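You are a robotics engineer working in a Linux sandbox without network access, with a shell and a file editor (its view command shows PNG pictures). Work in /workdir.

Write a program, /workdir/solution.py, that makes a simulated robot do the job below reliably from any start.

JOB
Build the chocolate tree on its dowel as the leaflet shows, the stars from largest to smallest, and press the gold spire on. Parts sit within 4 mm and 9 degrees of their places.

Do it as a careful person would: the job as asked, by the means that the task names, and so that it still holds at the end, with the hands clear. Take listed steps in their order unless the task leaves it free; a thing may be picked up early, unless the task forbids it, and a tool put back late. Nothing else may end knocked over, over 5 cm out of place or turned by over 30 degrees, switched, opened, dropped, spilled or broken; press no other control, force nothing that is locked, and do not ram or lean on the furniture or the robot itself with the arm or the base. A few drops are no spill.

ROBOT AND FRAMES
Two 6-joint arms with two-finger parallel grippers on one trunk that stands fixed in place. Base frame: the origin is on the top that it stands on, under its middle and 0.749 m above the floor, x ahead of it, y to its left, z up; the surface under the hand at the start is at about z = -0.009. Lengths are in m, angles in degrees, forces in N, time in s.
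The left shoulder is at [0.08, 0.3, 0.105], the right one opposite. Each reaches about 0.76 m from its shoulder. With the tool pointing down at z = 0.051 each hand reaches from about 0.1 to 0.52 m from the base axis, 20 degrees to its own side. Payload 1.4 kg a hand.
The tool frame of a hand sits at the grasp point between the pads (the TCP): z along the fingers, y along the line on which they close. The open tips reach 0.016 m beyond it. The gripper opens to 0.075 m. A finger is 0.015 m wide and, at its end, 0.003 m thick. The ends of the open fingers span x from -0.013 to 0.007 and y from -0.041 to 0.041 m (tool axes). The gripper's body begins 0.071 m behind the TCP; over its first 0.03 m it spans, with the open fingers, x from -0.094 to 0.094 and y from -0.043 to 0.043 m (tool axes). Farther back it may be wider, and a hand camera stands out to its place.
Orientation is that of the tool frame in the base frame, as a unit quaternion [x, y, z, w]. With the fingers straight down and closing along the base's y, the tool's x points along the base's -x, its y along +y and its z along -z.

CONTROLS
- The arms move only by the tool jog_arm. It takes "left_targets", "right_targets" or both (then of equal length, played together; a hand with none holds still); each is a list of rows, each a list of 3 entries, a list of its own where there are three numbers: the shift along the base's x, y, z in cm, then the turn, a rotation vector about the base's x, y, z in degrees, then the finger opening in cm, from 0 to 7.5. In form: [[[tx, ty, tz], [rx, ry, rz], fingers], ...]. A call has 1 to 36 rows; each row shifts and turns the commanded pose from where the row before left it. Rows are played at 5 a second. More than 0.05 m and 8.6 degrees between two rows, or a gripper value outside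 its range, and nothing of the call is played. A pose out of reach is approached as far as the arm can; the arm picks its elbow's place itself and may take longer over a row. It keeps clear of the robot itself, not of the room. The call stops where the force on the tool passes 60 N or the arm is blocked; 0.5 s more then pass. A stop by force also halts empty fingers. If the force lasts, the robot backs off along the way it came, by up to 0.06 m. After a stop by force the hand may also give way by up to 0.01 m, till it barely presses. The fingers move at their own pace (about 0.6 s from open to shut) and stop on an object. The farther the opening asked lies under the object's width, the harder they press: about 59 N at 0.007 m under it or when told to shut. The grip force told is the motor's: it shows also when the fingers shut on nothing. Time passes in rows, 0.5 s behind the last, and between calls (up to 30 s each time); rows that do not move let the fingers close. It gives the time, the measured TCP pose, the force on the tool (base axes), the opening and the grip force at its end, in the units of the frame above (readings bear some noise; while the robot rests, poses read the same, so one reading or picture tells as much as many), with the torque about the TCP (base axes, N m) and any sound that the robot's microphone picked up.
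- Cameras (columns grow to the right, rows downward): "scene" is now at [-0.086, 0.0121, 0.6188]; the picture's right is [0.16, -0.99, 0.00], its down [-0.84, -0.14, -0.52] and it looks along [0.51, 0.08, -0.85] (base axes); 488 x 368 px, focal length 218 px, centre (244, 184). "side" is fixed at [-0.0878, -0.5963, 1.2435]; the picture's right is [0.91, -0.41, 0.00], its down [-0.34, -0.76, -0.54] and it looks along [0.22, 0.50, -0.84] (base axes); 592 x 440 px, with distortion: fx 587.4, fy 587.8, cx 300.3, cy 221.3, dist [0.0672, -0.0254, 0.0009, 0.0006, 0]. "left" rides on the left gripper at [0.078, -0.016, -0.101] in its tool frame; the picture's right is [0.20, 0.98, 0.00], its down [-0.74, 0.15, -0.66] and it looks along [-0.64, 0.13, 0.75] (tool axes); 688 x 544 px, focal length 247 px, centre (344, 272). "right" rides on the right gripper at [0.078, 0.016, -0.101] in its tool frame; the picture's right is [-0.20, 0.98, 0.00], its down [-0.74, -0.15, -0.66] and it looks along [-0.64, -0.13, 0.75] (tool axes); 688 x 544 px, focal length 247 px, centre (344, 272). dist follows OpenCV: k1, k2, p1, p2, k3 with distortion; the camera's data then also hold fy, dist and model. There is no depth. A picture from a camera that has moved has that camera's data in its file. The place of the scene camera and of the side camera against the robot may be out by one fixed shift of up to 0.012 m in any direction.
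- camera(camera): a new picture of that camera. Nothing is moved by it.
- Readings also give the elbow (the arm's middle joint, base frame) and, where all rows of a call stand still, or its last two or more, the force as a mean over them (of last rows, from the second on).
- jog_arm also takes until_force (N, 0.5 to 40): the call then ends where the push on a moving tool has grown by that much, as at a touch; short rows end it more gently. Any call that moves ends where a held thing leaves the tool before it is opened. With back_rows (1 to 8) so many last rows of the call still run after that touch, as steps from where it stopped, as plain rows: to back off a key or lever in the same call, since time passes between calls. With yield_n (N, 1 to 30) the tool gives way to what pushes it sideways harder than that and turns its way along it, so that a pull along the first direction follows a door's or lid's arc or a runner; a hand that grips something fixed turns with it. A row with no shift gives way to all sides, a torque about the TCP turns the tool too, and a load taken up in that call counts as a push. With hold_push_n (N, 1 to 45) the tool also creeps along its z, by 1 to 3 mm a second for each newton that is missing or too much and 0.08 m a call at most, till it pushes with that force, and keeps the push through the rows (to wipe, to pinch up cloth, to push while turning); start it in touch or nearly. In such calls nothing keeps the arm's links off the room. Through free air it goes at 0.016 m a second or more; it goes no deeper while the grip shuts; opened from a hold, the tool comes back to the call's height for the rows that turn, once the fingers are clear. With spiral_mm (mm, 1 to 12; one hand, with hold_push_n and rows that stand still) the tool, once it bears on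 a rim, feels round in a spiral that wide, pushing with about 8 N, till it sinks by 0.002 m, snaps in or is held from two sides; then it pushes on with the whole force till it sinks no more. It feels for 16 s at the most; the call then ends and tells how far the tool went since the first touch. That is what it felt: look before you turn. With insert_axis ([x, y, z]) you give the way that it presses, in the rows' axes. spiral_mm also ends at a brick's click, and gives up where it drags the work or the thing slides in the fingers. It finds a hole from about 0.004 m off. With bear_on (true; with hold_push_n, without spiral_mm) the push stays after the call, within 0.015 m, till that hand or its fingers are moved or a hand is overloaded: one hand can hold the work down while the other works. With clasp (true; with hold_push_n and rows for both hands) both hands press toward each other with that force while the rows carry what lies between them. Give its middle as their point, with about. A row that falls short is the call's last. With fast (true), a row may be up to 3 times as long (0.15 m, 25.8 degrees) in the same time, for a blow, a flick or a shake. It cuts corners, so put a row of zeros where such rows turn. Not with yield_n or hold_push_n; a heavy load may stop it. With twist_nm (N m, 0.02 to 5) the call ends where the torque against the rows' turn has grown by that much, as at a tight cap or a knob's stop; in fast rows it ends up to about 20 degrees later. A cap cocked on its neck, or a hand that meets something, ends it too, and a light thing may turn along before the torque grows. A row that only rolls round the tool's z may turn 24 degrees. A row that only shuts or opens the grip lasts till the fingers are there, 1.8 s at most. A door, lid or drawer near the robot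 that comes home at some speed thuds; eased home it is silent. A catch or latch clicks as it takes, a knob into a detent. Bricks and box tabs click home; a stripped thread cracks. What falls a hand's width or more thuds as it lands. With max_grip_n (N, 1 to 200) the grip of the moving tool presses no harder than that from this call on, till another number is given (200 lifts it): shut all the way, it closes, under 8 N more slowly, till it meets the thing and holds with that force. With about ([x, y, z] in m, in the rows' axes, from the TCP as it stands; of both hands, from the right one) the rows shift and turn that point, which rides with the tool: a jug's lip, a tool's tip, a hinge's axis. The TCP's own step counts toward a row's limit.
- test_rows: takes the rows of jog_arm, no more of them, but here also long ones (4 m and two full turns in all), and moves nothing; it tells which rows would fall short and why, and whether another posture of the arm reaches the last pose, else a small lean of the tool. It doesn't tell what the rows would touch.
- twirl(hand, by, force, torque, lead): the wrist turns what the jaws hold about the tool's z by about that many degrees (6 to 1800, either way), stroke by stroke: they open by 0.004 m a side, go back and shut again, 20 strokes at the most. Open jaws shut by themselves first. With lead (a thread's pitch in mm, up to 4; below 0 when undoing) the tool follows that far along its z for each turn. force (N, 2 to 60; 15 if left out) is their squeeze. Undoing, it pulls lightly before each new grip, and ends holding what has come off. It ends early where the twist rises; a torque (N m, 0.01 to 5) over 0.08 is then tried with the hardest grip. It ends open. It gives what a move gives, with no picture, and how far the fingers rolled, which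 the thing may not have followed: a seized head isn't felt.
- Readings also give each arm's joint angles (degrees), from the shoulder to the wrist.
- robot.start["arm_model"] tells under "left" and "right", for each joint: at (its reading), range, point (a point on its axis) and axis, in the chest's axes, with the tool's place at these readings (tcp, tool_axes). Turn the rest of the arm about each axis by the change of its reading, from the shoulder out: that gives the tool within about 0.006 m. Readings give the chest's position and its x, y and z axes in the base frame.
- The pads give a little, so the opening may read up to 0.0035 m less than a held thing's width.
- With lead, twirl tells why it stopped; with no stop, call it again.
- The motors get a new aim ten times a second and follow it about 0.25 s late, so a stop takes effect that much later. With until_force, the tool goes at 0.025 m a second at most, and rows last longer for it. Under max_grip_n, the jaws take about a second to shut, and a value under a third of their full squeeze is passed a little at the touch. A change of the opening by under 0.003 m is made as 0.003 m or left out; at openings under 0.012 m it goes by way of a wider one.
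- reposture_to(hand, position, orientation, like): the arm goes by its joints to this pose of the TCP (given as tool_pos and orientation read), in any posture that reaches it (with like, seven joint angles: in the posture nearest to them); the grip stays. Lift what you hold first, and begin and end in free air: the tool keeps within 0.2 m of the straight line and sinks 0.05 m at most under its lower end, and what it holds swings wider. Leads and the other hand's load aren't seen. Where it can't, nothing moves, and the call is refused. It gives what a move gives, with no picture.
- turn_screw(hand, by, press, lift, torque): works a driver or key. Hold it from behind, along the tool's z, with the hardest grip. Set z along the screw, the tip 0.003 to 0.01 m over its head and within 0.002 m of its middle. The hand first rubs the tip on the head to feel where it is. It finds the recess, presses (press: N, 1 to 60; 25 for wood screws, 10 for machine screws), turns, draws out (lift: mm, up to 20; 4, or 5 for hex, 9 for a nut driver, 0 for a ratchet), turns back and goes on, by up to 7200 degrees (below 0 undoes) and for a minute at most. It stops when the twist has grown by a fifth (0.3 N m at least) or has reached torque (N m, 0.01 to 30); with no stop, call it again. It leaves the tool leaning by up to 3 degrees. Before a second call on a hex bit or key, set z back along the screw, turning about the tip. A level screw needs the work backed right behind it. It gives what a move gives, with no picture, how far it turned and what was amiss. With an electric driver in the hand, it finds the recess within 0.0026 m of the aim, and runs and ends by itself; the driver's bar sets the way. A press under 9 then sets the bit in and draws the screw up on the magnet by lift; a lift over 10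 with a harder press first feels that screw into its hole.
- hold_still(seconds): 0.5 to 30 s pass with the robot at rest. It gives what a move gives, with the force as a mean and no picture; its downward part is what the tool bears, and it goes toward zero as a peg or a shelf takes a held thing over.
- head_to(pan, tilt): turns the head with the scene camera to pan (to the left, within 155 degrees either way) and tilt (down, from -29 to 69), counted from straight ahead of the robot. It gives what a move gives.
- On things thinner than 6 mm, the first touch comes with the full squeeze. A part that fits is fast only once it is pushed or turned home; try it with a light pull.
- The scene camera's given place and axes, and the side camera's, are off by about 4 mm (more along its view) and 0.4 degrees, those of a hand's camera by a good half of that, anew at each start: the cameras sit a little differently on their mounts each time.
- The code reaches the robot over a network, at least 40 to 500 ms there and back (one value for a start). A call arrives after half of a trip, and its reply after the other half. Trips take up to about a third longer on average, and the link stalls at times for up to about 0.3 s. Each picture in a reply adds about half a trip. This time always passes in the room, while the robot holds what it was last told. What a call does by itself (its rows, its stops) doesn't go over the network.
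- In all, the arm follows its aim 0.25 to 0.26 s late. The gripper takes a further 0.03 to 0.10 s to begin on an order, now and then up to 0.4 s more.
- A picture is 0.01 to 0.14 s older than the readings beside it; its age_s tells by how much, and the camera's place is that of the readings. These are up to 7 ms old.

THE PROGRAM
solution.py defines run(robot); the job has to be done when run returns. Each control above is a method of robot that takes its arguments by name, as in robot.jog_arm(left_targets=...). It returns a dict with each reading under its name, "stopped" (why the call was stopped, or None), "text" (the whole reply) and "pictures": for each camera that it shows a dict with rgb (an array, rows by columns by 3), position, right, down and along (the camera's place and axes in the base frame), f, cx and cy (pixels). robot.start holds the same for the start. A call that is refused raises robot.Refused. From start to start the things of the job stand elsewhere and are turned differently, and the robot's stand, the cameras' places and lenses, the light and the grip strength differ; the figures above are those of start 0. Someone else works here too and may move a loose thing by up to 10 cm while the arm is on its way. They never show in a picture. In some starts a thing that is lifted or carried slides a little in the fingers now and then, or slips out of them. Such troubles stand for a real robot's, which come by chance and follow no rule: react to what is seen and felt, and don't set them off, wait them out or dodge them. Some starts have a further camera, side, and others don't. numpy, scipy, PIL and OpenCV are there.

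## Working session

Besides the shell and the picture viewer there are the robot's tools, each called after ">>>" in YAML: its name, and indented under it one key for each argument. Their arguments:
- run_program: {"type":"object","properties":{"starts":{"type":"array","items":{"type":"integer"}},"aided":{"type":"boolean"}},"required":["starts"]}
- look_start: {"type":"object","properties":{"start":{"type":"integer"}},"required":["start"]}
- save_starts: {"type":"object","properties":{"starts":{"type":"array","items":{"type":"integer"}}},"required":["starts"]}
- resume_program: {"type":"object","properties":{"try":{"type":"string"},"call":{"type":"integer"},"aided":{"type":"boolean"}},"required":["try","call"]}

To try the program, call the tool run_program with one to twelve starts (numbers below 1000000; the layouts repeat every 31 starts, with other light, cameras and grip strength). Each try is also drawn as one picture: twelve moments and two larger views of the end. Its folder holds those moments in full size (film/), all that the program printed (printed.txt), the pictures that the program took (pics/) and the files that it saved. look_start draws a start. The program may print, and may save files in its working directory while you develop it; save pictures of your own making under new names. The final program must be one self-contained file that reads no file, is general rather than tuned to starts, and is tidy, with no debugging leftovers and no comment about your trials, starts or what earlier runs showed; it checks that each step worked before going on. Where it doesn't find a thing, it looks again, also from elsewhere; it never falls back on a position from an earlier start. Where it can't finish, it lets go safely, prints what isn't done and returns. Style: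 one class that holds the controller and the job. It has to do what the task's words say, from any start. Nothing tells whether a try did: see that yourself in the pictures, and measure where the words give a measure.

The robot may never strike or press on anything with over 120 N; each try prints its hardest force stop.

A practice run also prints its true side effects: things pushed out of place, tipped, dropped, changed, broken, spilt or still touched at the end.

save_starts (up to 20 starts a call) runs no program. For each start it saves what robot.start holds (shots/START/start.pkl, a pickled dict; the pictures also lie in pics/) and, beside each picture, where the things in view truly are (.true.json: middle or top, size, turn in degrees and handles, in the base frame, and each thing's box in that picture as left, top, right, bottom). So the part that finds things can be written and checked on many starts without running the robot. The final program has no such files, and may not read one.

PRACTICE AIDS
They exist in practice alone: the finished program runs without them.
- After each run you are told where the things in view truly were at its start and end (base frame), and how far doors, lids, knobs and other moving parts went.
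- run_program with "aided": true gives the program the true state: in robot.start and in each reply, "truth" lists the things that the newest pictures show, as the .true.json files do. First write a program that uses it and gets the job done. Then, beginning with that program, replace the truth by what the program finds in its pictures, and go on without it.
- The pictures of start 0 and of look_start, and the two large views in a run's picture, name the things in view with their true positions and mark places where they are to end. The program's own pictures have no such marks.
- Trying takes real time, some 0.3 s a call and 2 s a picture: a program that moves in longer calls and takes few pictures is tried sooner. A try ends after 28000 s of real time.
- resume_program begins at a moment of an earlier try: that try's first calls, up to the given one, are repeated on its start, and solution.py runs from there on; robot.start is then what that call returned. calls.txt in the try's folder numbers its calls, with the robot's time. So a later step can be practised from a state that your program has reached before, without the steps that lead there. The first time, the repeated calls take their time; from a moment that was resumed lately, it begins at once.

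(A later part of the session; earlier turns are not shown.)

```bash
cd /workdir; sed -n 1,110p src/a_head.py; grep -n "def grip_width" -A22 src/a_head.py; cat dev/tail.py
```

```text
"""Builds the chocolate tree on its dowel and presses the spire on.

One Kalman filter holds the errors of both arms and of the cameras together with the pose of
every thing. It is fed by fitting the outlines of the things to the edges in each picture.
Lengths are in m and angles in radians, unless a name or a comment says otherwise.
"""
from functools import lru_cache
from itertools import islice, product
from types import SimpleNamespace as Record

import cv2
import numpy as np
from scipy import ndimage
from scipy.sparse.csgraph import dijkstra
from scipy.spatial import ConvexHull
from scipy.spatial.transform import Rotation

MM = 1e-3
DEG = np.pi / 180
UP = np.array([0.0, 0.0, 1.0])

# The parts, as the leaflet orders them. A star is given by the radii of its tips and notches.
STARS = {"star 1": (66, 28.8), "star 2": (58, 26.8), "star 3": (50, 24.8),
         "star 4": (43, 22.8), "star 5": (36, 20.8), "star 6": (29, 18.8)}
ORDER = ["trunk", "star 1", "ring", "star 2", "ring", "star 3", "ring", "star 4", "ring",
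         "star 5", "ring", "star 6", "spire"]
FOOT_TOP = 24 * MM
DOWEL_TOP = 206 * MM

# The arms: joint ranges, joint stiffness in N m / rad and the TCP as seen from the wrist.
JOINT_LOW = np.array([-148, -88, 2, -88, 2, -118]) * DEG
JOINT_HIGH = np.array([173, 118, 175, 88, 178, 118]) * DEG
STIFFNESS = np.array([370.0, 370.0, 400.0, 17.0, 17.0, 17.0])
UPPER_ARM, FOREARM, WRIST_LINK, ELBOW_BEND = 0.264, 0.25224, 0.0741, 13.76 * DEG
WRIST_TO_TCP = np.array([0.044, 0.0, 0.1663])
MAX_GAP = 75 * MM
FLAT = np.array([6.3, 7.5, -30]) * MM  # a point on the flat back of a shut finger
PADS = np.array([1.0, 0.0, 10.0]) * MM  # where the fingers touch a part

# How the job is done.
HOVER = 50 * MM       # over the table, before a part is taken or put down
APPROACH = 25 * MM    # over the dowel, before a part is threaded
MIDFIELD = np.array([0.33, 0.0, 0.0])  # where both arms reach well
DETOUR = 3.0          # the cost of putting a part down on the way to take it anew
CREEP = np.array([0.4 * MM, 0.15 * MM, 0.4 * MM, 0.3 * DEG, 0.8 * DEG, 0.3 * DEG])  # of a part in the fingers
GENTLE = 8            # a grip, in N, that soft chocolate stands
FIRM = 25             # a grip, in N, that holds a star level
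PAD_GIVE = 0.055 * MM  # for each newton of grip
PRESS = 76.0          # the hardest push that is asked of an arm, in N; it gives about 0.7 of it


# ---------------------------------------------------------------- poses

def vec(x, y, z):
    return np.stack(np.broadcast_arrays(x, y, z), -1).astype(float)


def norm(v):
    return np.linalg.norm(v, axis=-1)


def frame(place=(0, 0, 0), axes=np.eye(3)):
    """Homogeneous poses; like all helpers here it takes one item or a batch."""
    place = np.asarray(place, float)
    pose = np.zeros(np.broadcast_shapes(place.shape[:-1], axes.shape[:-2]) + (4, 4))
    pose[..., :3, :3], pose[..., :3, 3], pose[..., 3, 3] = axes, place, 1
    return pose


def turn(v):
    return Rotation.from_rotvec(np.reshape(v, (-1, 3))).as_matrix().reshape(np.shape(v) + (3,))


def turn_vector(axes):
    return Rotation.from_matrix(axes.reshape(-1, 3, 3)).as_rotvec().reshape(axes.shape[:-1])


def to_pose(step):
    return frame(step[..., :3], turn(step[..., 3:]))


def to_step(pose):
    return np.concatenate([pose[..., :3, 3], turn_vector(pose[..., :3, :3])], -1)


def inverse(pose):
    return np.linalg.inv(pose)


def apply(pose, points):
    return points @ np.swapaxes(pose[..., :3, :3], -1, -2) + pose[..., None, :3, 3]


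def moved(pose, by):
    return frame(pose[..., :3, 3] + by, pose[..., :3, :3])


def bearing(heading):
    return vec(np.cos(heading), np.sin(heading), 0)


def heading_of(v):
    return np.arctan2(v[..., 1], v[..., 0])


def wrap(angle, period=2 * np.pi):
    return (angle + period / 2) % period - period / 2


def attitude(heading, tilt):
578:def grip_width(name):
579-    """A star is held by two neighbouring tips, so that the hand stays clear of the dowel."""
580-    if name in STARS:
581-        return (STARS[name][0] + 4) * MM
582-    return 23.8 * MM if name == "spire" else 2 * SHAPES[name].radius
583-
584-
585-def open_width(name):
586-    return min(grip_width(name) + 12 * MM, MAX_GAP)
587-
588-
589-def grip_headings(name, pose):
590-    if name in STARS:
591-        return yaw_of(pose) + np.arange(30, 360, 60) * DEG
592-    if on_side(pose):
593-        skews = np.linspace(-45, 45, 9) if name == "spire" else [-12, 0, 12]
594-        return yaw_of(pose) + np.add.outer([0, 180], skews).ravel() * DEG
595-    return np.arange(0, 360, 15) * DEG
596-
597-
598-def grip_pose(name, pose, floor, heading, tilt):
599-    """The tool pose that takes a thing with the fingertips just above the floor it lies on."""
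600-    centre, lead = pose[:3, 3], PADS[2] * np.sin(tilt) - PADS[0] * np.cos(tilt)


# ======================================================== development only
import pickle as _pk, traceback as _tb, time as _time
np.set_printoptions(precision=1, suppress=True, linewidth=200)


class Spy:
    def __init__(s, r):
        s.r, s.start, s.Refused, s.log, s.truth = r, r.start, getattr(r, 'Refused', Exception), [], r.start.get('truth')
        s.n = 0

    def __getattr__(s, name):
        def call(**k):
            s.n += 1
            try:
                r = getattr(s.r, name)(**k)
            except s.Refused as e:
                s.log.append((name, k, {'refused': str(e)})); raise
            s.log.append((name, k, {**r, 'pictures': {c: {a: b for a, b in p.items() if a != 'rgb'} for c, p in r.get('pictures', {}).items()}}))
            if name == 'camera': s.truth = r.get('truth')
            t = r['text']
            if r.get('stopped') or 'heard' in t: say('   !', s.n, r.get('stopped'), [l for l in t.split('\n') if 'heard' in l])
            return r
        return call


_LOG = []
def say(*a): _LOG.append(' '.join(map(str, a)))


def _tname(t):
    n = t['name']
    return 'star %d' % (1 + int(np.argmin([abs(s[0] * 2e-3 - t['size'][0]) for s in STARS.values()]))) if 'star' in n else n.split()[-1]


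import io as _io, zlib as _zl
_SNAP = {}
class _P(_pk.Pickler):
    def persistent_id(s, o): return next((n for n, v in SHAPES.items() if v is o), None) if type(o) is Record else None


class Dev(ChocolateTree):
    def view_of(s, picture, arm):
        b = _io.BytesIO(); _P(b).dump({k: v for k, v in vars(s).items() if k not in ('robot', 'reply', 'spots', 'prospect', 'stand', 'plates') and not callable(v)}); _SNAP[s.robot.n] = b.getvalue()
        return super().view_of(picture, arm)

    def tr(s, th):
        c = middle(th.name, s.pose(th)); C = [t for t in s.robot.truth or [] if _tname(t) == th.name]
        return min(C, key=lambda t: norm(c - t['centre'])) if C else None

    def look(s, arm):
        v = super().look(arm); who = sys._getframe(1).f_code.co_name
        k = 1
        while who in ('confirm_tree', '<listcomp>'): k += 1; who = sys._getframe(k).f_code.co_name
        o = ['  look', s.robot.n, arm.name[0], who, 'fits', len(v.fits), 'known', len(s.known())]
        for th in [a.load for a in s.arms.values() if a.load] + [s.foot] * (who in ('thread', 'leave_on_dowel', 'press') or any(a.load for a in s.arms.values())) + s.stack[-1:] * (who in ('leave_on_dowel', 'press')) + [t for t in [s.target] if t and t.holder is s.table]:
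            f = v.fits.get(id(th)); o += ['|', th.name, 'q%.2f n%d' % (f.quality, len(f.outline.uv)) if f else 'MISS']
            t = s.tr(th)
            if t: o += [(middle(th.name, s.pose(th)) - t['centre']) * 1e3, 'tilt%d' % t['tilt']] + (['yaw%.0f' % wrap(yaw_of(s.pose(th)) / DEG - t['yaw'], 60)] if th.name in STARS else [])
        for a in s.arms.values():
            if a.load and who in ('set_on', 'draw_on', 'entered'):
                o += ['| off', s.offset(a.load) * 1e3]; t, f = s.tr(a.load), s.tr(s.foot)
                if t and f: o += ['true', (np.subtract(t['centre'], f['centre']) - UP * (a.load.shape.height / 2 + .103)) * 1e3]
        say(*o); return v
    target = None

    def plan(s, part):
        s.target = part; w = super().plan(part)
        if w is None: return say('PRINT nudge', s.robot.n, part.name)
        say('PLAN', s.robot.n, 't%.0f' % s.reply['clock'], part.name, w.arm.name, 'h%.0f a%.0f cost %.1f' % (w.heading / DEG, w.tilt / DEG, w.cost), 'relay' * len(w.spots), s.pose(part)[:2, 3] * 100); return w

    def grasp(s, arm, part):
        r = super().grasp(arm, part); say('  grasp', s.robot.n, r, '%.1f' % (arm.gap * 1e3), s.reply[arm.name + '_gripper_force']); return r

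    def tighten(s, arm, part):
        super().tighten(arm, part); say("  tight", s.robot.n, "%.1f" % (arm.gap * 1e3), s.reply[arm.name + "_gripper_force"], s.firmness)

    def glance(s, th):
        p = s.held_pose(th)[:2, 3]; r = super().glance(th); say('  glance', s.robot.n, th.name, r, (s.held_pose(th)[:2, 3] - p) * 1e3); return r

    def forget(s, th): say('  FORGET', s.robot.n, th.name); super().forget(th)

    def drive(s, arm, aims, **k):
        try: super().drive(arm, aims, **k)
        finally:
            if sys._getframe(1).f_code.co_name == 'press': say('  press', s.robot.n, s.reply[arm.name + '_contact_force'], s.tool(arm)[:3, 3] * 1e3, (arm.aim - arm.q) / DEG, '%.1f' % (arm.gap * 1e3))


import sys, builtins
def print(*a): say('PRINT', *a); builtins.print(*a)


def run(robot):
    spy = Spy(robot); t0 = _time.process_time()
    try:
        J = Dev(spy); J.run()
    except Exception:
        say(_tb.format_exc()); builtins.print(_tb.format_exc()[-700:])
    finally:
        builtins.print('stack', len(J.stack), 'snapped', J.snapped, 'calls', spy.n, 'pics', sum(l[0] == 'camera' for l in spy.log), 'clock', J.reply['clock'], 'cpu %.0f' % (_time.process_time() - t0))
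        _pk.dump((spy.start, spy.log), open('log.pkl', 'wb')); _pk.dump(_SNAP, open('snap.pkl', 'wb')); open('dev.txt', 'w').write('\n'.join(_LOG) + '\n')
```

```bash
cd /workdir; cat src/b_mind.py
```

```text
class ChocolateTree:
    """The controller and the job."""

    CELL = 2 * MM
    GRID = vec(*np.meshgrid(np.arange(-0.06, 0.78, CELL), np.arange(-0.75, 0.75, CELL), indexing="ij"), 0)

    def __init__(self, robot):
        self.robot = robot
        self.rng = np.random.default_rng(1)
        self.state, self.cov = np.zeros(0), np.zeros((0, 0))
        self.table = self.unknowns([7 * MM], -4 * MM)
        self.head_shift = self.unknowns([5 * MM] * 3)
        self.head_mount = self.unknowns([3 * MM, 3 * MM, 5 * MM] + [0.4 * DEG] * 3)
        self.head_drift = self.unknowns([0.5 * MM] * 3 + [0.06 * DEG] * 3)
        self.arms = {name: self.new_arm(name, side) for name, side in (("left", 1), ("right", -1))}
        self.foot, self.leaflet = self.new_thing("foot"), self.new_thing("leaflet")
        self.parts = [self.new_thing(name) for name in ORDER]
        self.things = [self.foot, self.leaflet] + self.parts
        self.stack, self.stray, self.snapped, self.head = [], None, False, None
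        self.firmness, self.fallen = FIRM, set()
        self.stand = [box((-58, 58), (-58, 58), (-20, 50)),
                      convex([vec(x + dx, y, z) for x, z in ((0, 0), (-0.14, 0.45))
                              for dx in (-0.025, 0.025) for y in (-0.025, 0.025)])]
        self.plates = [box((18, front), (y - 103, y + 103), (-20, top))
                       for y in (-300, 300) for front, top in ((102, 16), (62, 70))]
        self.spots = self.GRID[::10, ::10].reshape(-1, 3)
        self.interest = prospect(self.spots)
        self.territory = [vec(x, y, 0) for x in (0.0, 0.45) for y in (-0.33, 0.33)]
        self.note(robot.start)

    # ------------------------------------------------------------ the filter

    def unknowns(self, sigmas, means=0.0):
        """Adds values to the filter; gives their slots."""
        slots = slice(len(self.state), len(self.state) + len(sigmas))
        self.state = np.r_[self.state, np.zeros(len(sigmas)) + means]
        self.cov = np.pad(self.cov, (0, len(sigmas)))
        self.cov[slots, slots] = np.diag(np.square(sigmas))
        return Record(at=slots, sigmas=np.array(sigmas))

    def new_arm(self, name, side):
        start = self.robot.start
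        read = frame(start[name + "_tool_pos"], Rotation.from_quat(start[name + "_orientation"]).as_matrix())
        q = arm_joints(side, read)
        return Record(
            name=name, side=side, q=q, aim=q, slack=np.zeros(6), opening=MAX_GAP, views=[], snags=[],
            load=None, camera=inverse(read) @ picture_pose(start["pictures"][name]),
            base=self.unknowns([6 * MM, 5 * MM, 4 * MM, 0.3 * DEG, 0.4 * DEG, 0], [8 * MM, 0, 0, 0, -0.8 * DEG, 0]),
            zero=self.unknowns(np.array([1, 0.8, 1.2, 2, 2.5, 3]) * DEG, np.array([0, 0, 0, 1, 0, 0]) * DEG),
            sag=self.unknowns(np.array([0, 0.04, 0.08, 0.2, 0.3, 0.05]) * DEG,
                              np.array([0, 0.04, 0.03, 0.3, -0.4, 0]) * DEG),
            play=self.unknowns(np.full(6, 0.025 * DEG), np.array([0.13, 0.02, 0, 0, 0.04, 0.05]) * DEG),
            drift=self.unknowns(np.array([0.06, 0.05, 0.06, 0.12, 0.12, 0.12]) * DEG),
            mount=self.unknowns([2.8 * MM] * 3 + [0.3 * DEG] * 3))

    def new_thing(self, name):
        """Its holder is None until it is found, then the table, an arm or the foot."""
        return Record(name=name, shape=SHAPES[name], error=self.unknowns(np.zeros(6)), holder=None,
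                      rest=np.eye(4), misses=0, sightings=0, droops=0)

    def fade(self, values, kept):
        """Lets passing errors be drawn anew, but for a share that is kept."""
        self.state[values.at] *= kept
        self.cov[values.at] *= kept
        self.cov[:, values.at] *= kept
        self.cov[values.at, values.at] += np.diag(values.sigmas ** 2 * (1 - kept ** 2))

    def loosen(self, thing, sigmas):
        self.cov[thing.error.at, thing.error.at] += np.diag(np.square(sigmas))

    def assign(self, thing, holder, rest, sigmas):
        """Starts a thing afresh at a pose in its holder's frame."""
        thing.holder, thing.rest, thing.misses = holder, rest, 0
        self.fade(thing.error, 0)
        self.loosen(thing, sigmas)

    def linearise(self, pose_of):
        """A pose that depends on the state, and how its own step changes with the state."""
        poses = pose_of(self.state + np.vstack([0 * self.state, 1e-6 * np.eye(len(self.state))]))
        return poses[0], to_step(inverse(poses[0]) @ poses[1:]).T / 1e-6

    def absorb(self, slopes, info, pull, floor):
        """The Kalman update for a measured step, given in information form."""
        cross = self.cov @ slopes.T
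        gain = cross @ np.linalg.inv(np.eye(6) + info @ (slopes @ cross + floor))
        self.state += gain @ pull
        self.cov -= gain @ info @ cross.T
        self.cov = (self.cov + self.cov.T) / 2

    # ------------------------------------------------------------ where things truly are

    def mounting(self, arm, state):
        return frame(arm_base(arm.side)) @ to_pose(state[..., arm.base.at]) @ frame(-arm_base(arm.side))

    def joint_errors(self, arm, q, state):
        return (state[..., arm.zero.at] + state[..., arm.sag.at] * weight_torques(arm.side, q)
                - state[..., arm.play.at] * arm.slack + state[..., arm.drift.at])

    def tool(self, arm, state=None, q=None):
        """The true pose of a tool, now or at other joint readings."""
        state, q = self.state if state is None else state, arm.q if q is None else q
        return self.mounting(arm, state) @ arm_chain(arm.side, q + self.joint_errors(arm, q, state))[2]

    def solve(self, arm, tool):
        """The joint readings at which a tool truly has a pose."""
        q = arm_joints(arm.side, inverse(self.mounting(arm, self.state)) @ tool)
        return q - self.joint_errors(arm, q - self.state[arm.zero.at], self.state)

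    def level(self):
        return self.state[self.table.at][0]

    def held_pose(self, thing, state=None):
        """The pose of a thing in its holder's frame."""
        error = (self.state if state is None else state)[..., thing.error.at]
        return frame(thing.rest[:3, 3] + error[..., :3], turn(error[..., 3:]) @ thing.rest[:3, :3])

    def pose(self, thing, state=None):
        state = self.state if state is None else state
        if thing.holder is self.table:
            carrier = frame(state[..., self.table.at] * UP)
        elif thing.holder is self.foot:
            carrier = self.pose(self.foot, state)
        else:
            carrier = self.tool(thing.holder, state)
        return carrier @ self.held_pose(thing, state)

    def eye(self, view, state):
        if view.arm is None:
            error = state[..., self.head_mount.at] + state[..., self.head_drift.at]
            return frame(state[..., self.head_shift.at]) @ view.pose @ to_pose(error)
        return self.tool(view.arm, state) @ view.arm.camera @ to_pose(state[..., view.arm.mount.at])

    def known(self):
        return [thing for thing in self.things if thing.holder is not None]

    def loose(self):
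        return [part for part in self.parts if part.holder is self.table]

    def link_balls(self, arm, q):
        """Balls that fill an arm from its base to its wrist, and their radii."""
        points = arm_chain(arm.side, q + self.state[arm.zero.at])[0]
        stations = np.r_[0, np.linspace(1, 2, 7), np.linspace(2, 3, 7)[1:], 3.5, 4]
        blend = np.maximum(0, 1 - abs(stations[:, None] - np.arange(6)))
        radii = np.array([52, 48, 42, 42, 42, 42, 48, 52, 50, 42, 40, 40, 42, 45, 42, 40]) * MM
        return apply(self.mounting(arm, self.state), blend @ points), radii

    # ------------------------------------------------------------ seeing

    def note(self, reply):
        self.reply = reply
        self.snapped |= "heard: snap" in reply["text"]
        for name, arm in self.arms.items():
            axes = Rotation.from_quat(reply[name + "_orientation"]).as_matrix()
            self.follow(arm, frame(reply[name + "_tool_pos"], axes))
            arm.gap = reply[name + "_finger_gap"]

    def follow(self, arm, read):
        q = arm_joints(arm.side, read)
        way = norm(q - arm.q)
        if way > 0.3 * DEG:
            self.fade(arm.drift, 0.9 * np.exp(-way / (30 * DEG)))
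        arm.slack = np.clip(arm.slack + (q - arm.q) / (0.2 * DEG), -1, 1)
        arm.q = q

    def view_of(self, picture, arm):
        pose = picture_pose(picture)
        if arm:
            self.follow(arm, pose @ inverse(arm.camera))
        else:
            self.fade(self.head_drift, 0)
        raw = picture["rgb"].astype(np.float32)
        image = cv2.GaussianBlur(raw, (0, 0), 0.7)
        view = Record(arm=arm, pose=pose, image=image, focal=picture["f"], size=np.array(raw.shape[1::-1]),
                      centre=np.array([picture["cx"], picture["cy"]]) - 0.5, fits={},
                      fine_field=edge_field(image, 5), field=edge_field(cv2.GaussianBlur(raw, (0, 0), 1.2), 7))
        if arm:
            uv = np.stack(np.meshgrid(*[np.arange(2, n, 4) for n in view.size]), -1)
            rays = vec(*np.moveaxis((uv - view.centre) / view.focal, -1, 0), 1).reshape(-1, 3)
            camera = arm.camera @ to_pose(self.state[arm.mount.at])
            hand = screened(self.hand(arm).pieces, apply(camera, rays), camera[:3, 3], 2 * MM)
            view.field *= cv2.resize(1 - hand.reshape(uv.shape[:2]).astype(np.float32), view.size)[..., None]
        view.wide_field = cv2.GaussianBlur(view.field, (0, 0), 1.5)
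        return view

    @staticmethod
    def hand(arm):
        return gripper(round(arm.gap / MM * 5) / 5)

    def occlusion(self, view, state, but=None):
        """A test for points in the camera's frame: does the robot or a known thing hide them?"""
        eye = self.eye(view, state)
        solids = [(t.shape.pieces, self.pose(t, state)) for t in self.known() if t is not but]
        solids += [(self.hand(arm).pieces, self.tool(arm, state)) for arm in self.arms.values()]
        solids = [(pieces, inverse(pose) @ eye) for pieces, pose in solids + [(self.stand + self.plates, np.eye(4))]]
        centres, radii = map(np.concatenate, zip(*[self.link_balls(a, a.q) for a in self.arms.values()]))

        def hidden(points):
            hit = passes_within(apply(eye, points), eye[:3, 3], centres, radii).any(1)
            for pieces, local in solids:
                grow = min(2 * norm(local[:3, 3]) / view.focal, 5 * MM)
                hit |= screened(pieces, apply(local, points), local[:3, 3], grow)
            return hit

        return hidden

    def match(self, view, thing, slack=np.zeros(6)):
        """Fits a thing where the filter expects it, with more slack in its pose if so asked."""
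        pose, slopes = self.linearise(lambda x: inverse(self.eye(view, x)) @ self.pose(thing, x))
        own = slopes[:, thing.error.at] * slack
        spread = slopes @ self.cov @ slopes.T + own @ own.T
        hidden = self.occlusion(view, self.state, thing)
        outline = trace(view, thing.shape, pose, hidden)
        if len(outline.uv) < 8:
            return None
        step = sweep(view, outline, pose, spread, self.rng)
        guess = self.state + self.cov @ slopes.T @ np.linalg.solve(spread + 1e-10 * np.eye(6), step)
        fit = fit_outline(view, thing.shape, pose, spread, step, self.occlusion(view, guess, thing))
        if fit:
            fit.slopes, fit.slack, fit.eye = slopes, slack, inverse(pose)[:3, 3]
            fit.doubt = np.sqrt(((outline.slopes @ spread) * outline.slopes).sum(1).mean()) * pose[2, 3] / view.focal
        return fit

    def accept(self, view, thing, fit):
        self.loosen(thing, fit.slack)
        bent = np.repeat([0.05 * MM + 0.06 * norm(fit.step[:3]), 0.03 * DEG + 0.06 * norm(fit.step[3:])], 3)
        # A hand sees its own load at a shallow angle, and misjudges how far away that is.
        depth = np.r_[fit.eye, 0, 0, 0] * 0.01 * (thing.holder is view.arm)
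        self.absorb(fit.slopes, fit.info, fit.pull, np.diag(bent ** 2) + np.outer(depth, depth))
        thing.misses, thing.sightings = 0, thing.sightings + 1
        view.fits[id(thing)] = fit

    def track(self, view, thing):
        """Updates the filter with a thing in a picture, or counts a miss; gives the share that should show."""
        fit = self.match(view, thing)
        if fit is None or fit.doubt > 8 * MM and thing.shape.radius < 25 * MM:
            return 0
        shown = fit.outline.shown
        needed = 0.5 + 2 / len(fit.outline.uv) + min(0.1, 15 * fit.doubt) + 0.1 * (1 - shown)
        good = fit.quality > needed and fit.surprise < 25
        shaky = not good or fit.quality < 0.8 and thing.holder is view.arm
        if shaky and fit.doubt < 4 * MM and shown > 0.4 and len(fit.outline.uv) > 13:
            loose = self.match(view, thing, self.leeway(thing))
            if loose and loose.quality > max(needed + 0.1, fit.quality + 0.1 * (fit.surprise < 25)):
                fit, good = loose, True
            elif fit.quality < 0.4 and shown > 0.6:
                thing.misses += 1
        if good:
            self.accept(view, thing, fit)
        return shown

    def leeway(self, thing):
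        """How far a thing may have shifted unnoticed: on the table, on the dowel or in the fingers."""
        if thing.holder is self.table:
            return looseness(5 * MM, 6 * DEG, 0, 0)
        if thing.holder is self.foot:
            return looseness(0.3 * MM, 8 * DEG, MM, DEG)
        return np.array([2.5 * MM, 0.5 * MM, 2.5 * MM, 2 * DEG, 6 * DEG, 2 * DEG])

    def calibrate_mount(self, view):
        """Fits the open fingers, which tells how the hand camera sits."""
        arm = view.arm
        pose, slopes = self.linearise(lambda x: inverse(arm.camera @ to_pose(x[..., arm.mount.at])))
        shape = solid(self.hand(arm).edges, [])
        spread = slopes @ self.cov @ slopes.T
        field = edge_field(cv2.GaussianBlur(view.image, (0, 0), 1.0), 7)
        bare = Record(**{**vars(view), "field": field, "wide_field": cv2.GaussianBlur(field, (0, 0), 1.5)})
        fit = fit_outline(view, shape, pose, spread, sweep(bare, trace(view, shape, pose), pose, spread, self.rng))
        if fit and fit.quality > 0.6:
            self.absorb(slopes, fit.info, fit.pull, np.diag([0.4 * MM] * 3 + [0.2 * DEG] * 3) ** 2)

    def study(self, view):
        """Follows every known thing in a picture, those most easily told apart first."""
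        eye = self.eye(view, self.state)

        def prominence(thing):
            way = middle(thing.name, self.pose(thing)) - eye[:3, 3]
            return min(thing.shape.radius, 0.05) / norm(way) * (0.3 + abs(way[2]) / norm(way))

        order = sorted(self.known(), key=prominence, reverse=True)
        if not self.calibrated(view.arm):
            order.sort(key=lambda thing: thing is not self.foot)
        for thing in order:
            if thing is not self.leaflet and prominence(thing) * view.focal > 3:
                self.track(view, thing)
        for part in self.loose():
            doubtful = id(part) in view.fits and view.fits[id(part)].quality < 0.8
            if part.misses > min(part.sightings - 1, 1) or doubtful and self.size_lead(view, part) < -1:
                self.forget(part)
        if any(id(part) in view.fits for part in self.stack):
            self.foot.misses = 0

    def size_lead(self, view, part):
        """How clearly a star fits better at its own size than at the next ones; from 1 on it is plain."""
        if part.name not in STARS:
            return np.inf
        own, slack = part.shape, self.leeway(part)
        fit, rivals = self.match(view, part, slack), []
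        for name, (tip, _) in STARS.items():
            if 0 < abs(tip - STARS[part.name][0]) < 10:
                part.shape = SHAPES[name]
                rivals.append(self.match(view, part, slack))
        part.shape = own
        if not (fit and all(rivals)):
            return 0
        return (fit.quality - max(rival.quality for rival in rivals)) * min(len(fit.outline.uv), 100) / 10

    def suspect(self, place, reach):
        """Draws the search to the table round a place."""
        away = norm((self.spots - place)[:, :2])
        self.interest = np.maximum(self.interest, np.exp(-(away / reach) ** 2) / reach)

    def forget(self, part):
        """Gives a part up as lost, to be looked for around its last place first."""
        self.interest = np.maximum(self.interest, prospect(self.spots) * 0.05)
        place = self.pose(part)[:3, 3]
        self.suspect(place, 0.13)
        if norm((place - self.dowel(0))[:2]) < 20 * MM:
            self.stray = part
        part.holder, part.sightings, part.shape = None, 0, SHAPES[part.name]

    def identify(self, view, place, radius, tint, hidden):
        """The best fitting kind of thing for a patch on the table: its merit, name and pose."""
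        light, (glare, red, yellow) = np.median(tint[:, 0]), tint[tint[:, 0].argmax()]
        likely = {name: 0.45 < radius / (notch * MM) < 2.3 for name, (_, notch) in STARS.items()}
        likely.update(trunk=light < -0.1 and 8 * MM < radius < 38 * MM,
                      ring=radius < 28 * MM and glare > -0.25 and red + yellow < 0.6,
                      spire=radius < 36 * MM and np.percentile(tint[:, 2], 80) > 0.4)
        camera = inverse(self.eye(view, self.state)) @ frame(self.level() * UP)
        fallen = {part.name for part in self.parts if part.holder is None} & self.fallen
        trials = []
        for name in filter(likely.get, likely):
            reach = 5 if name == "ring" else 7
            shifts = vec(*np.mgrid[-reach:reach + 1, -reach:reach + 1].reshape(2, -1), 0) * 3 * MM
            for rest in moved(np.array(postures(name, name in fallen)), place):
                outline = trace(view, SHAPES[name], camera @ rest, spacing=3.0)
                if len(outline.uv) > 5:
                    uv = pixels(view, apply(camera @ rest, outline.place) + (shifts @ camera[:3, :3].T)[:, None])
                    score = agreement(view.field, uv, outline.normals) @ outline.weight / outline.weight.sum()
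                    trials.append((score.max(), name, moved(rest, shifts[score.argmax()])))
        best = (0, None, None)
        for score, name, rest in sorted(trials, key=lambda trial: -trial[0])[:6]:
            if score < 0.25:
                break
            ways = np.kron(np.eye(2), rest[:3, :3].T) * looseness(2 * MM, 4 * DEG, MM, 3 * DEG * propped(rest))
            shape, pose, spread = SHAPES[name], camera @ rest, ways @ ways.T
            step = sweep(view, trace(view, shape, pose), pose, spread, self.rng, 600)
            fit = fit_outline(view, shape, pose, spread, step, hidden)
            if fit and fit.outline.shown > 0.6:
                merit = fit.quality - 0.3 * np.average(np.minimum(abs(fit.miss), 1), weights=fit.outline.weight)
                rest = rest @ to_pose(fit.step)
                merit -= 0.1 * (name in STARS) + 0.05 * propped(rest)
                if merit > best[0]:
                    best = (merit, name, rest if propped(rest) else at_rest(name, rest))
        return best

    def discover(self, view):
        """Looks over the table in a picture for the things that aren't known."""
        eye = self.eye(view, self.state)
        cells = apply(inverse(eye), self.GRID + (self.level() + 8 * MM) * UP)
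        uv, far = pixels(view, cells), norm(cells)
        steep = eye[2, 3] / far
        valid = in_picture(view, uv) & (steep > 0.42) & (cells[..., 2] > 0.03) & (far < 4.6 * MM * view.focal)
        hidden = self.occlusion(view, self.state)
        free = valid[::2, ::2].copy()
        free[free] = ~hidden(cells[::2, ::2][free])
        valid &= np.kron(free, np.ones((2, 2), bool))[:len(valid), :valid.shape[1]]
        if valid[::8, ::8].sum() < 20:
            return
        plain = ndimage.minimum_filter(valid, 15) & (far < 1.8 * MM * view.focal) & (steep > 0.55)
        self.interest[plain[::10, ::10].ravel()] *= 0.25
        tint = tint_map(view, uv, valid)
        finds = []
        for (i, j), radius in blobs(tint, valid):
            patch = tint[max(i - 4, 0):i + 5, max(j - 4, 0):j + 5].reshape(-1, 3)
            if prospect(self.GRID[i, j]) > 0:
                finds.append(self.identify(view, self.GRID[i, j], radius * self.CELL, patch, hidden))
        for merit, name, rest in sorted(finds, key=lambda find: -find[0]):
            part = next((t for t in self.parts if t.name == name and t.holder is None), None)
            if merit < 0.35 or part is None or not self.vacant(name, rest):
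                continue
            self.assign(part, self.table, rest, looseness(6 * MM, 8 * DEG * has_yaw(name, rest)))
            self.loosen(part, looseness(0, 0, 2 * MM, 3 * DEG) * propped(rest))
            fit = self.match(view, part)
            unmistakable = [t.name for t in self.parts if t.name in STARS and t.holder is None] == [name]
            if fit and fit.quality > 0.55 and (unmistakable or merit > 0.5 and self.size_lead(view, part) > 0.3):
                self.accept(view, part, fit)
                self.territory.append(rest[:3, 3])
            else:
                part.holder = None
                self.suspect(rest[:3, 3], 0.03)

    def vacant(self, name, rest):
        """Whether no known part or foot lies where a thing would."""
        return all(norm((middle(name, rest) - middle(t.name, self.pose(t)))[:2])
                   > 0.55 * (SHAPES[name].radius + t.shape.radius)
                   for t in self.known() if t.holder is self.table and t is not self.leaflet)

    def locate(self, view, thing):
        """Searches a whole picture for the foot or the leaflet; if that fails, all stays as it was."""
        eye, old = self.eye(view, self.state), self.held_pose(thing)
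        before = self.state.copy(), self.cov.copy(), dict(vars(thing))
        if thing is self.foot:
            places, turns = self.GRID[30:360:3, 100:-100:3].reshape(-1, 3), np.zeros(1)
            sigmas = looseness(6 * MM, 12 * DEG * (len(self.stack) > 1), 0, 0)
        else:
            places, turns = self.GRID[200::5, ::5].reshape(-1, 3), np.arange(-50, 51, 4) * DEG
            sigmas = looseness(6 * MM, 2 * DEG, 0, 0)
        yaws = (heading_of(places - eye[:3, 3]) - np.pi / 2)[:, None] + turns
        rests = frame(places[:, None], turn(yaws[..., None] * UP)).reshape(-1, 4, 4)
        camera = inverse(eye) @ frame(self.level() * UP)
        scores = rank_poses(view, thing.shape, camera @ rests, vec(0, -0.45, 0.6))
        if thing.holder is not None:
            scores -= 0.2 * (norm(rests[:, :3, 3] - old[:3, 3]) > 0.14)
            rests[:, :3, :3] = old[:3, :3]
        fits = []
        for _ in range(8):
            rest = rests[scores.argmax()]
            scores[norm(rests[:, :3, 3] - rest[:3, 3]) < 20 * MM] = -1
            self.assign(thing, self.table, rest, sigmas)
            fit = self.match(view, thing)
            if fit and fit.outline.shown > 0.3:
                fits.append((fit.quality * (0.7 + 0.3 * fit.outline.shown), rest, fit))
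        merit, rest, fit = max(fits, key=lambda f: f[0], default=(0, None, None))
        if merit > (0.62 if thing is self.foot else 0.55):
            thing.rest = rest
            self.accept(view, thing, fit)
        else:
            self.state, self.cov, fields = before
            vars(thing).update(fields)

    def calibrated(self, arm, limit=0.7 * DEG):
        """Whether the direction of a hand camera is known to within a limit."""
        slopes = self.linearise(lambda x: self.eye(Record(arm=arm), x))[1][3:]
        return np.trace(slopes @ self.cov @ slopes.T) < limit ** 2
```

```bash
cd /workdir; sed -n 598,688p src/a_head.py; grep -n '"spire"' src/a_head.py; cat dev/res.py | cut -c1-220
```

```text
def grip_pose(name, pose, floor, heading, tilt):
    """The tool pose that takes a thing with the fingertips just above the floor it lies on."""
    centre, lead = pose[:3, 3], PADS[2] * np.sin(tilt) - PADS[0] * np.cos(tilt)
    if name in STARS:
        reach = (0.866 * STARS[name][0] - 0.7) * MM
        heading = heading + wrap(yaw_of(pose) + 30 * DEG - heading, 60 * DEG)
        slope = bearing(heading) @ pose[:3, 2]
        centre, lead, floor = middle(name, pose), lead + reach * np.sqrt(1 - slope ** 2), floor + reach * slope
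    elif on_side(pose):
        skew = wrap(yaw_of(pose) - heading, np.pi)
        heading = heading + skew * (abs(skew) < 8 * DEG)
        if name == "spire":
            centre = centre + 10 * MM * pose[:3, 2]
        else:
            centre, floor = middle(name, pose), floor + SHAPES[name].radius - 9 * MM
    height = floor + (7 * abs(np.sin(tilt)) + 16 * np.cos(tilt) + (0.3 if name in STARS else 1.5)) * MM
    place = centre * [1, 1, 0] - np.expand_dims(lead, -1) * bearing(heading) + np.multiply.outer(height, UP)
    return frame(place, attitude(heading, tilt))


def ahead_of(tool):
    """The level direction in which a tool's fingers lean."""
    return np.cross(tool[..., :3, 1], UP)


def upright_tilt(held):
    """The tilt of the tool at which a held part stands upright."""
    return np.arctan2(-held[0, 2], -held[2, 2])


def upright_pose(held, place, heading, yaw=None):
    """The tool pose that stands a held part upright on a place, a star at a yaw if one is given."""
    axes = attitude(heading, upright_tilt(held))
    axes = turn(np.cross(axes @ held[:3, 2], UP)) @ axes
    if yaw is not None:
        axes = turn(np.multiply.outer(wrap(yaw - heading_of(axes @ held[:3, 0]), 60 * DEG), UP)) @ axes
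    return frame(place - axes @ held[:3, 3], axes)


def swing(angle):
    """A turn about the line between the pads."""
    return frame(PADS, turn(vec(0, angle, 0))) @ frame(-PADS)


def resting_pose(name, held, spot, heading):
    """The tool pose that lays a held part on a spot of the table, with the hand camera clear of that."""
    tilt = upright_tilt(held)
    if name != "spire" and -50 * DEG < tilt < 68 * DEG:
        return upright_pose(held, spot, heading) @ swing(max(tilt - 50 * DEG, 0))
    x, _, z = held[:3, 2]
    axes = attitude(heading, np.arctan(-z / x) - np.sign(x) * 2 * DEG)
    return frame(spot + SHAPES[name].radius * UP - axes @ middle(name, held), axes)


def arc_start(tool, reach):
    """From a tool pose to where its levelling arc begins: the star hangs a little beyond the support."""
    return (reach + 13 * MM) * UP + (reach + 47 * MM) * ahead_of(tool)


def levelling_arc(tool, reach):
    """Tool poses down to a given one that lay a hanging star level on a support some way ahead of the pads."""
    lever = 7 * MM * UP - reach * ahead_of(tool)
    shifts = turn(np.outer(np.arange(90, -1, -15) * DEG, tool[:3, 1])) @ lever - lever
    return moved(tool, np.vstack([arc_start(tool, reach), shifts]))


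def entry_height(name):
    """The height at which a part has the dowel's tip safely in its hole."""
    return DOWEL_TOP - (4 if name == "spire" else 7) * MM


def headroom(held):
    """How much dowel may stand above a held part's underside before it meets the gripper's body."""
    (x, _, z), (sine, _, cosine) = held[:3, 3], -held[:3, 2]
    way = (z + 66 * MM) / max(cosine, 0.01)
    passes = (x - way * sine + 94 * MM) * cosine < -6 * MM
    return DOWEL_TOP if passes or cosine < 0.1 else way - 4 * MM * abs(sine) / cosine


def pressing_pose(place, heading):
    """The tool pose that has the flat of a finger level on a place."""
    axes = attitude(heading, 90 * DEG)
    return frame(place - axes @ FLAT, axes)


def eased(count):
    return (1 - np.cos(np.arange(1, count + 1) * np.pi / count)) / 2


def looseness(shift, yaw, lift=0.2 * MM, tilt=0.2 * DEG):
    return np.array([shift, shift, lift, tilt, tilt, yaw])
26:         "star 5", "ring", "star 6", "spire"]
321:SHAPES["spire"] = lathe([(5.2, 1), (5.2, 0), (11.9, 0), (11.9, 18.8), (9, 21), (9, 24), (11, 26.4), (12.3, 29.2),
539:    axes = axes @ turn(vec(0, 88 if name == "spire" else 90, 0) * DEG)
572:        return sideways if name == "spire" else [np.eye(4)] + sideways * fallen
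582:    return 23.8 * MM if name == "spire" else 2 * SHAPES[name].radius
593:        skews = np.linspace(-45, 45, 9) if name == "spire" else [-12, 0, 12]
609:        if name == "spire":
645:    if name != "spire" and -50 * DEG < tilt < 68 * DEG:
666:    return DOWEL_TOP - (4 if name == "spire" else 7) * MM
"""res.py RUN CALL [EXP]: a solution that goes on from the state of RUN after CALL."""
import sys,base64,zlib;sys.path.insert(0,'/workdir/dev')
from replay import *
K=replay(sys.argv[1],int(sys.argv[2])+1)
class P(pickle.Pickler):
    def persistent_id(s,o): return next((n for n,v in SHAPES.items() if v is o),None) if type(o) is Record else None
b=io.BytesIO();P(b).dump({k:v for k,v in vars(K).items() if k not in('robot','reply','spots','stand','plates')})
s=source()+open('/workdir/dev/tail.py').read()+'\n_ST=%r\n'%base64.b64encode(zlib.compress(b.getvalue()))+'''
import base64
class _U(_pk.Unpickler):
    def persistent_load(s,n): return SHAPES[n]
_init=ChocolateTree.__init__
def _new(s,robot):
    robot.start['pictures']={c:robot.r.camera(camera=c)['pictures'][c] for c in ('left','right')};_init(s,robot);new=dict(vars(s));s.__dict__.update(_U(_io.BytesIO(_zl.decompress(base64.b64decode(_ST)))).load())
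    for a,b in list(zip(s.things,new['things']))+list(zip(s.arms.values(),new['arms'].values())):
        for k,v in vars(b).items():
            if not hasattr(a,k): setattr(a,k,v)
    s.note(robot.start)
Dev.__init__=_new;Dev.get_bearings=lambda s:None
'''+(open(sys.argv[3]).read() if len(sys.argv)>3 else '')
open('/workdir/solution.py','w').write(s)
```

```bash
cd /workdir; cat src/d_plan.py
```

```text
    # ------------------------------------------------------------ planning

    def dowel(self, height):
        return self.pose(self.foot)[:3, 3] + height * UP

    def seat(self):
        """The height above the table at which the next part comes to rest."""
        return FOOT_TOP + sum(part.shape.height for part in self.stack)

    def limp(self, part):
        """Whether a part is a star that droops in the firmest grip it stands, and so is carried hanging."""
        return part.name in STARS and part.droops > (0 if self.firmness < FIRM else 2)

    def grip_at(self, part, pose, lift, heading, tilt):
        """The tool pose over or at a grip; a star that is to hang is taken deeper, or it would swing out."""
        floor = pose[2, 3] if part.name in STARS else self.level()
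        tool = grip_pose(part.name, pose, floor + lift, heading, tilt)
        return moved(tool, (4 * ahead_of(tool) - 1.5 * UP) * MM * self.limp(part))

    def due_yaw(self, name):
        """The yaw at which the topmost star has its tips over the notches of the one below."""
        yaws = np.array([yaw_of(self.pose(t)) for t in self.stack if t.name in STARS and t.name != name])
        if name not in STARS or not len(yaws):
            return None
        yaws = yaws + 30 * DEG * np.arange(len(yaws), 0, -1)
        return yaws[-1] + wrap(yaws - yaws[-1], 60 * DEG).mean() / 2

    def burden(self, arm, tools, opening, but, offsets, least=2 * MM):
        """How awkward a batch of tool poses is, shifted by each offset; infinite where one can't be had."""
        q = np.array([self.solve(arm, moved(tools, offset)) for offset in offsets])
        spare = joint_room(q).min(0)
        cost = np.where(spare > 3 * DEG, np.maximum(0, 1 - spare / (18 * DEG)) ** 2 * 3, np.inf)
        cost += 0.3 * (q[0, :, 4] - np.pi / 2) ** 2 + 0.1 * q[0, :, 5] ** 2
        cost += sum(2 * np.exp(-(joint_distance(q, snag).min(0) / 0.07) ** 2) for snag in arm.snags)
        fine = np.isfinite(cost)
        if fine.any():
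            room = self.clearance(arm, q[[0, -1]][:, fine].reshape(-1, 6), opening, None, but, False, 15 * MM)
            room = room.reshape(2, -1).min(0)
            cost[fine] += np.where(room > least, 3 * (1 - room / (15 * MM)) ** 2, np.inf)
        return cost

    def grips(self, part, pose, hover=HOVER):
        """Every way to take a part that lies at a pose, with its cost."""
        tilts = np.arange(-35, 51, 5) * DEG
        headings, tilts = (a.ravel() for a in np.meshgrid(grip_headings(part.name, pose), tilts))
        tools = self.grip_at(part, pose, 0, headings, tilts)
        helds = inverse(tools) @ pose
        skews = abs(helds[:, 1, 2])
        # Right beside an arm's base, the fingers may have to be spread round its corner.
        openings = {open_width(part.name)} | ({MAX_GAP} if base_distance(pose[:3, 3]) < 0.15 else set())
        ways = []
        for arm, opening in product(self.arms.values(), openings):
            costs = self.burden(arm, tools, opening, [part], [0 * UP, hover * UP]) + 12 * skews
            costs += (np.minimum(tilts + 15 * DEG, 0) / (20 * DEG)) ** 2 + (opening > min(openings))
            ways += [Record(arm=arm, heading=headings[k], tilt=tilts[k], tool=tools[k], held=helds[k], skew=skews[k],
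                            opening=min(opening + 20 * MM * skews[k], MAX_GAP), hover=hover, cost=costs[k], spots=[])
                     for k in np.flatnonzero(np.isfinite(costs))]
        return ways

    def viable(self, way):
        """Whether the robot lets its hand come down to a grip, with a little room to spare."""
        arm, place = way.arm, way.tool[:3, 3]
        if arm.opening != way.opening:
            self.fingers(arm, way.opening)
        spare = 4 * MM * bearing(heading_of(arm_base(np.sign(place[1])) - place))
        return self.admitted(arm, moved(way.tool, np.outer([0.6, 0, 1], way.hover * UP) + spare))

    def lowest(self, part, held):
        """How far down the dowel a part that is held so can be brought."""
        return entry_height("spire") if part.name == "spire" else max(self.seat(), DOWEL_TOP - headroom(held))

    def threading(self, arm, part, held):
        """The cost of threading a part that an arm holds so, and the best headings at the tip and below."""
        tilt, lowest = upright_tilt(held), self.lowest(part, held)
        fall = lowest - self.seat()
        flattest = np.pi if part.name == "spire" else 62 * DEG
        if not -5 * DEG <= tilt <= flattest or fall > (3 * MM if part.name in STARS else 75 * MM):
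            return np.inf, 0, 0
        headings, yaw = np.arange(-180, 180, 10) * DEG, self.due_yaw(part.name)
        if yaw is not None:
            headings += heading_of(ahead_of(upright_pose(held, UP, 0.0, yaw)))

        def costs(height, rise, hanging=False):
            tools = upright_pose(held, self.dowel(height), headings)
            offsets = [0 * UP, rise * UP] + [arc_start(tools, 0.866 * part.shape.radius)] * hanging
            return self.burden(arm, tools, grip_width(part.name), [part, self.foot] + self.stack, offsets, 8 * MM)

        top, way = costs(DOWEL_TOP - 7 * MM, APPROACH + 7 * MM, self.limp(part)), DOWEL_TOP - lowest
        middle_way, bottom = costs(lowest + way / 3, way / 3), costs(lowest, way / 3)
        ends = np.arange(0, 36, 1 if yaw is None else 6)[:, None]
        twists = np.array([0, -2, 2, -4, 4, -6, 6])[:1 if way < 20 * MM else None]
        total = (top[(ends + twists) % 36] + middle_way[(ends + twists // 2) % 36] / 2 + bottom[ends]) / 2.5
        total += abs(twists) * 0.3
        end, twist = np.unravel_index(total.argmin(), total.shape)
        comfort = (tilt - (85 if part.name == "spire" else 35) * DEG) / (25 * DEG)
        heading = headings[ends[end, 0]]
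        return total.min() + (fall / 0.04) ** 2 + comfort ** 2, heading + twists[twist] * 10 * DEG, heading

    def direct(self, part, pose, known):
        """The ways to take a part from a pose and thread it, cheapest first; known keeps threadings worked out."""
        ways = [way for way in self.grips(part, pose) if way.skew < 0.15]
        for way in ways:
            key = way.arm.name, round(upright_tilt(way.held) / DEG)
            if key not in known:
                known[key] = self.threading(way.arm, part, way.held)[0]
            way.cost += known[key]
        return sorted((way for way in ways if way.cost < np.inf), key=lambda way: way.cost)

    def table_room(self, part, places, far):
        """How far places on the table are from all things but a part, up to far."""
        room = np.full(places.shape[:-1], far)
        for thing in self.known():
            if thing is not part and thing.holder is self.table:
                local = apply(inverse(self.pose(thing)), places * [1, 1, 0] + (self.level() + 8 * MM) * UP)
                for piece in thing.shape.pieces:
                    room = np.minimum(room, (local @ piece.planes[:, :3].T + piece.planes[:, 3]).max(-1))
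        return room

    def free_spots(self, part):
        """Places between the things where a part can lie in the open, the roomiest in the middle first."""
        spots = self.spots[(abs(self.spots - MIDFIELD)[:, :2] < [0.19, 0.42]).all(1)]
        room = self.table_room(part, spots, 0.06 + part.shape.radius) - max(part.shape.radius, part.shape.height / 2)
        order = np.argsort(0.12 * norm(spots - MIDFIELD) - room + self.rng.uniform(0, 0.03, len(spots)))
        return spots[order[room[order] > 15 * MM]]

    def relay(self, arm, part, held, spot, known):
        """The cost of putting a held part down on a spot to thread it from there, and the best heading."""
        headings = np.arange(-180, 180, 20) * DEG
        tools = resting_pose(part.name, held, spot + self.level() * UP, headings)
        hanging = self.limp(part) or part is arm.load and self.hangs(part)
        offsets = [0 * UP, HOVER * UP] + [arc_start(tools, 1.7 * part.shape.radius)] * hanging
        costs = self.burden(arm, tools, open_width(part.name), [part], offsets, 6 * MM)
        order = np.argsort(costs)[:18 if has_yaw(part.name, tools[0] @ held) else 1:2]
        options = [(np.inf, 0)]
        for k in order[np.isfinite(costs[order])]:
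            pose = moved(at_rest(part.name, tools[k] @ held), self.level() * UP)
            onward = [way.cost for way in self.direct(part, pose, known)]
            options.append((costs[k] / 2 + min(onward + [50]), headings[k]))
        return min(options)

    def plan(self, part):
        """A grip that gets a part onto the dowel, by way of a spot on the table if that helps; None if hemmed in."""
        known = {}
        best = next(filter(self.viable, self.direct(part, self.pose(part), known)), Record(cost=np.inf))
        if best.cost < DETOUR + 1.5:
            return best
        grips = self.grips(part, self.pose(part))
        if min([way.cost for way in grips], default=np.inf) > 6:
            grips += self.grips(part, self.pose(part), 0.6 * HOVER)
        grips.sort(key=lambda way: way.cost + (way.tilt - 25 * DEG) ** 2)
        grips = list(islice(filter(self.viable, grips), 12))
        if not grips:
            return None
        for count, spot in enumerate(self.free_spots(part)[:60]):
            if count > 10 and best.cost < 20:
                break
            way = grips[min(int(self.rng.exponential(count / 3)), len(grips) - 1)]
            cost = DETOUR + way.cost + self.relay(way.arm, part, way.held, spot, known)[0]
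            if cost < best.cost:
                best = Record(**{**vars(way), "cost": cost, "spots": [spot]})
        if best.cost == np.inf:
            raise RuntimeError(f"no way was found to bring the {part.name} to the dowel")
        return best

    def nudging(self, part):
        """An arm, a pose for its shut fingers and a stroke from there that pushes a part into the open."""
        centre = middle(part.name, self.pose(part))
        rim = apply(self.pose(part), part.shape.edges[::5, :3]) - centre
        axes = attitude(*(a.ravel() * DEG for a in np.meshgrid(np.arange(0, 360, 20), [0, 25, 48])))
        options = []
        for arm, way in product(self.arms.values(), bearing(np.arange(0, 360, 15) * DEG)):
            room = self.table_room(part, centre + rim + np.outer([0, 0.01, 0.03, 0.06], way)[:, None], 0.04).min(1)
            if room.min() >= min(room[0], 3 * MM):
                behind = 18 * MM - (rim @ way).min()
                start = (centre - behind * way) * [1, 1, 0] + (self.level() + 7 * MM) * UP
                tools, stroke = frame(start - 15 * MM * axes[..., 2], axes), (behind + 30 * MM) * way
                costs = self.burden(arm, tools, 0, [], [0 * UP, HOVER * UP])
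                costs += self.burden(arm, tools, 0, [part], [stroke / 2, stroke], 5 * MM)
                costs += 30 * norm(centre + 0.06 * way - MIDFIELD) - 100 * room[-1] + self.rng.uniform(0, 1)
                options.append((costs.min(), arm, tools[costs.argmin()], stroke))
        cost, *nudge = min(options, key=lambda option: option[0], default=[np.inf])
        if cost == np.inf:
            raise RuntimeError(f"the fingers can't get at the {part.name}")
        return nudge

    def pressing(self, tip):
        """The arm and heading for a push down on a place: the soft wrist should have a short lever."""
        headings = np.arange(0, 360, 3) * DEG
        tools = pressing_pose(tip, headings)
        ways = []
        for arm in self.arms.values():
            costs = self.burden(arm, tools, 0, self.stack[-1:], [0 * UP, APPROACH * UP], 8 * MM)
            q = self.solve(arm, tools)
            lead = PRESS * press_lead(arm.side, q)
            costs += (norm(lead) / (10 * DEG)) ** 2 + np.maximum(0, DEG - joint_room(q + lead)) / DEG
            costs += np.maximum(0, abs(q[:, 4] - np.pi / 2) - 77 * DEG) / DEG + self.rng.uniform(0, 0.3, len(costs))
            ways.append((costs.min(), arm, headings[costs.argmin()]))
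        cost, arm, heading = min(ways, key=lambda way: way[0])
        if cost == np.inf:
            raise RuntimeError("the top of the tree is out of reach")
        return arm, heading
```

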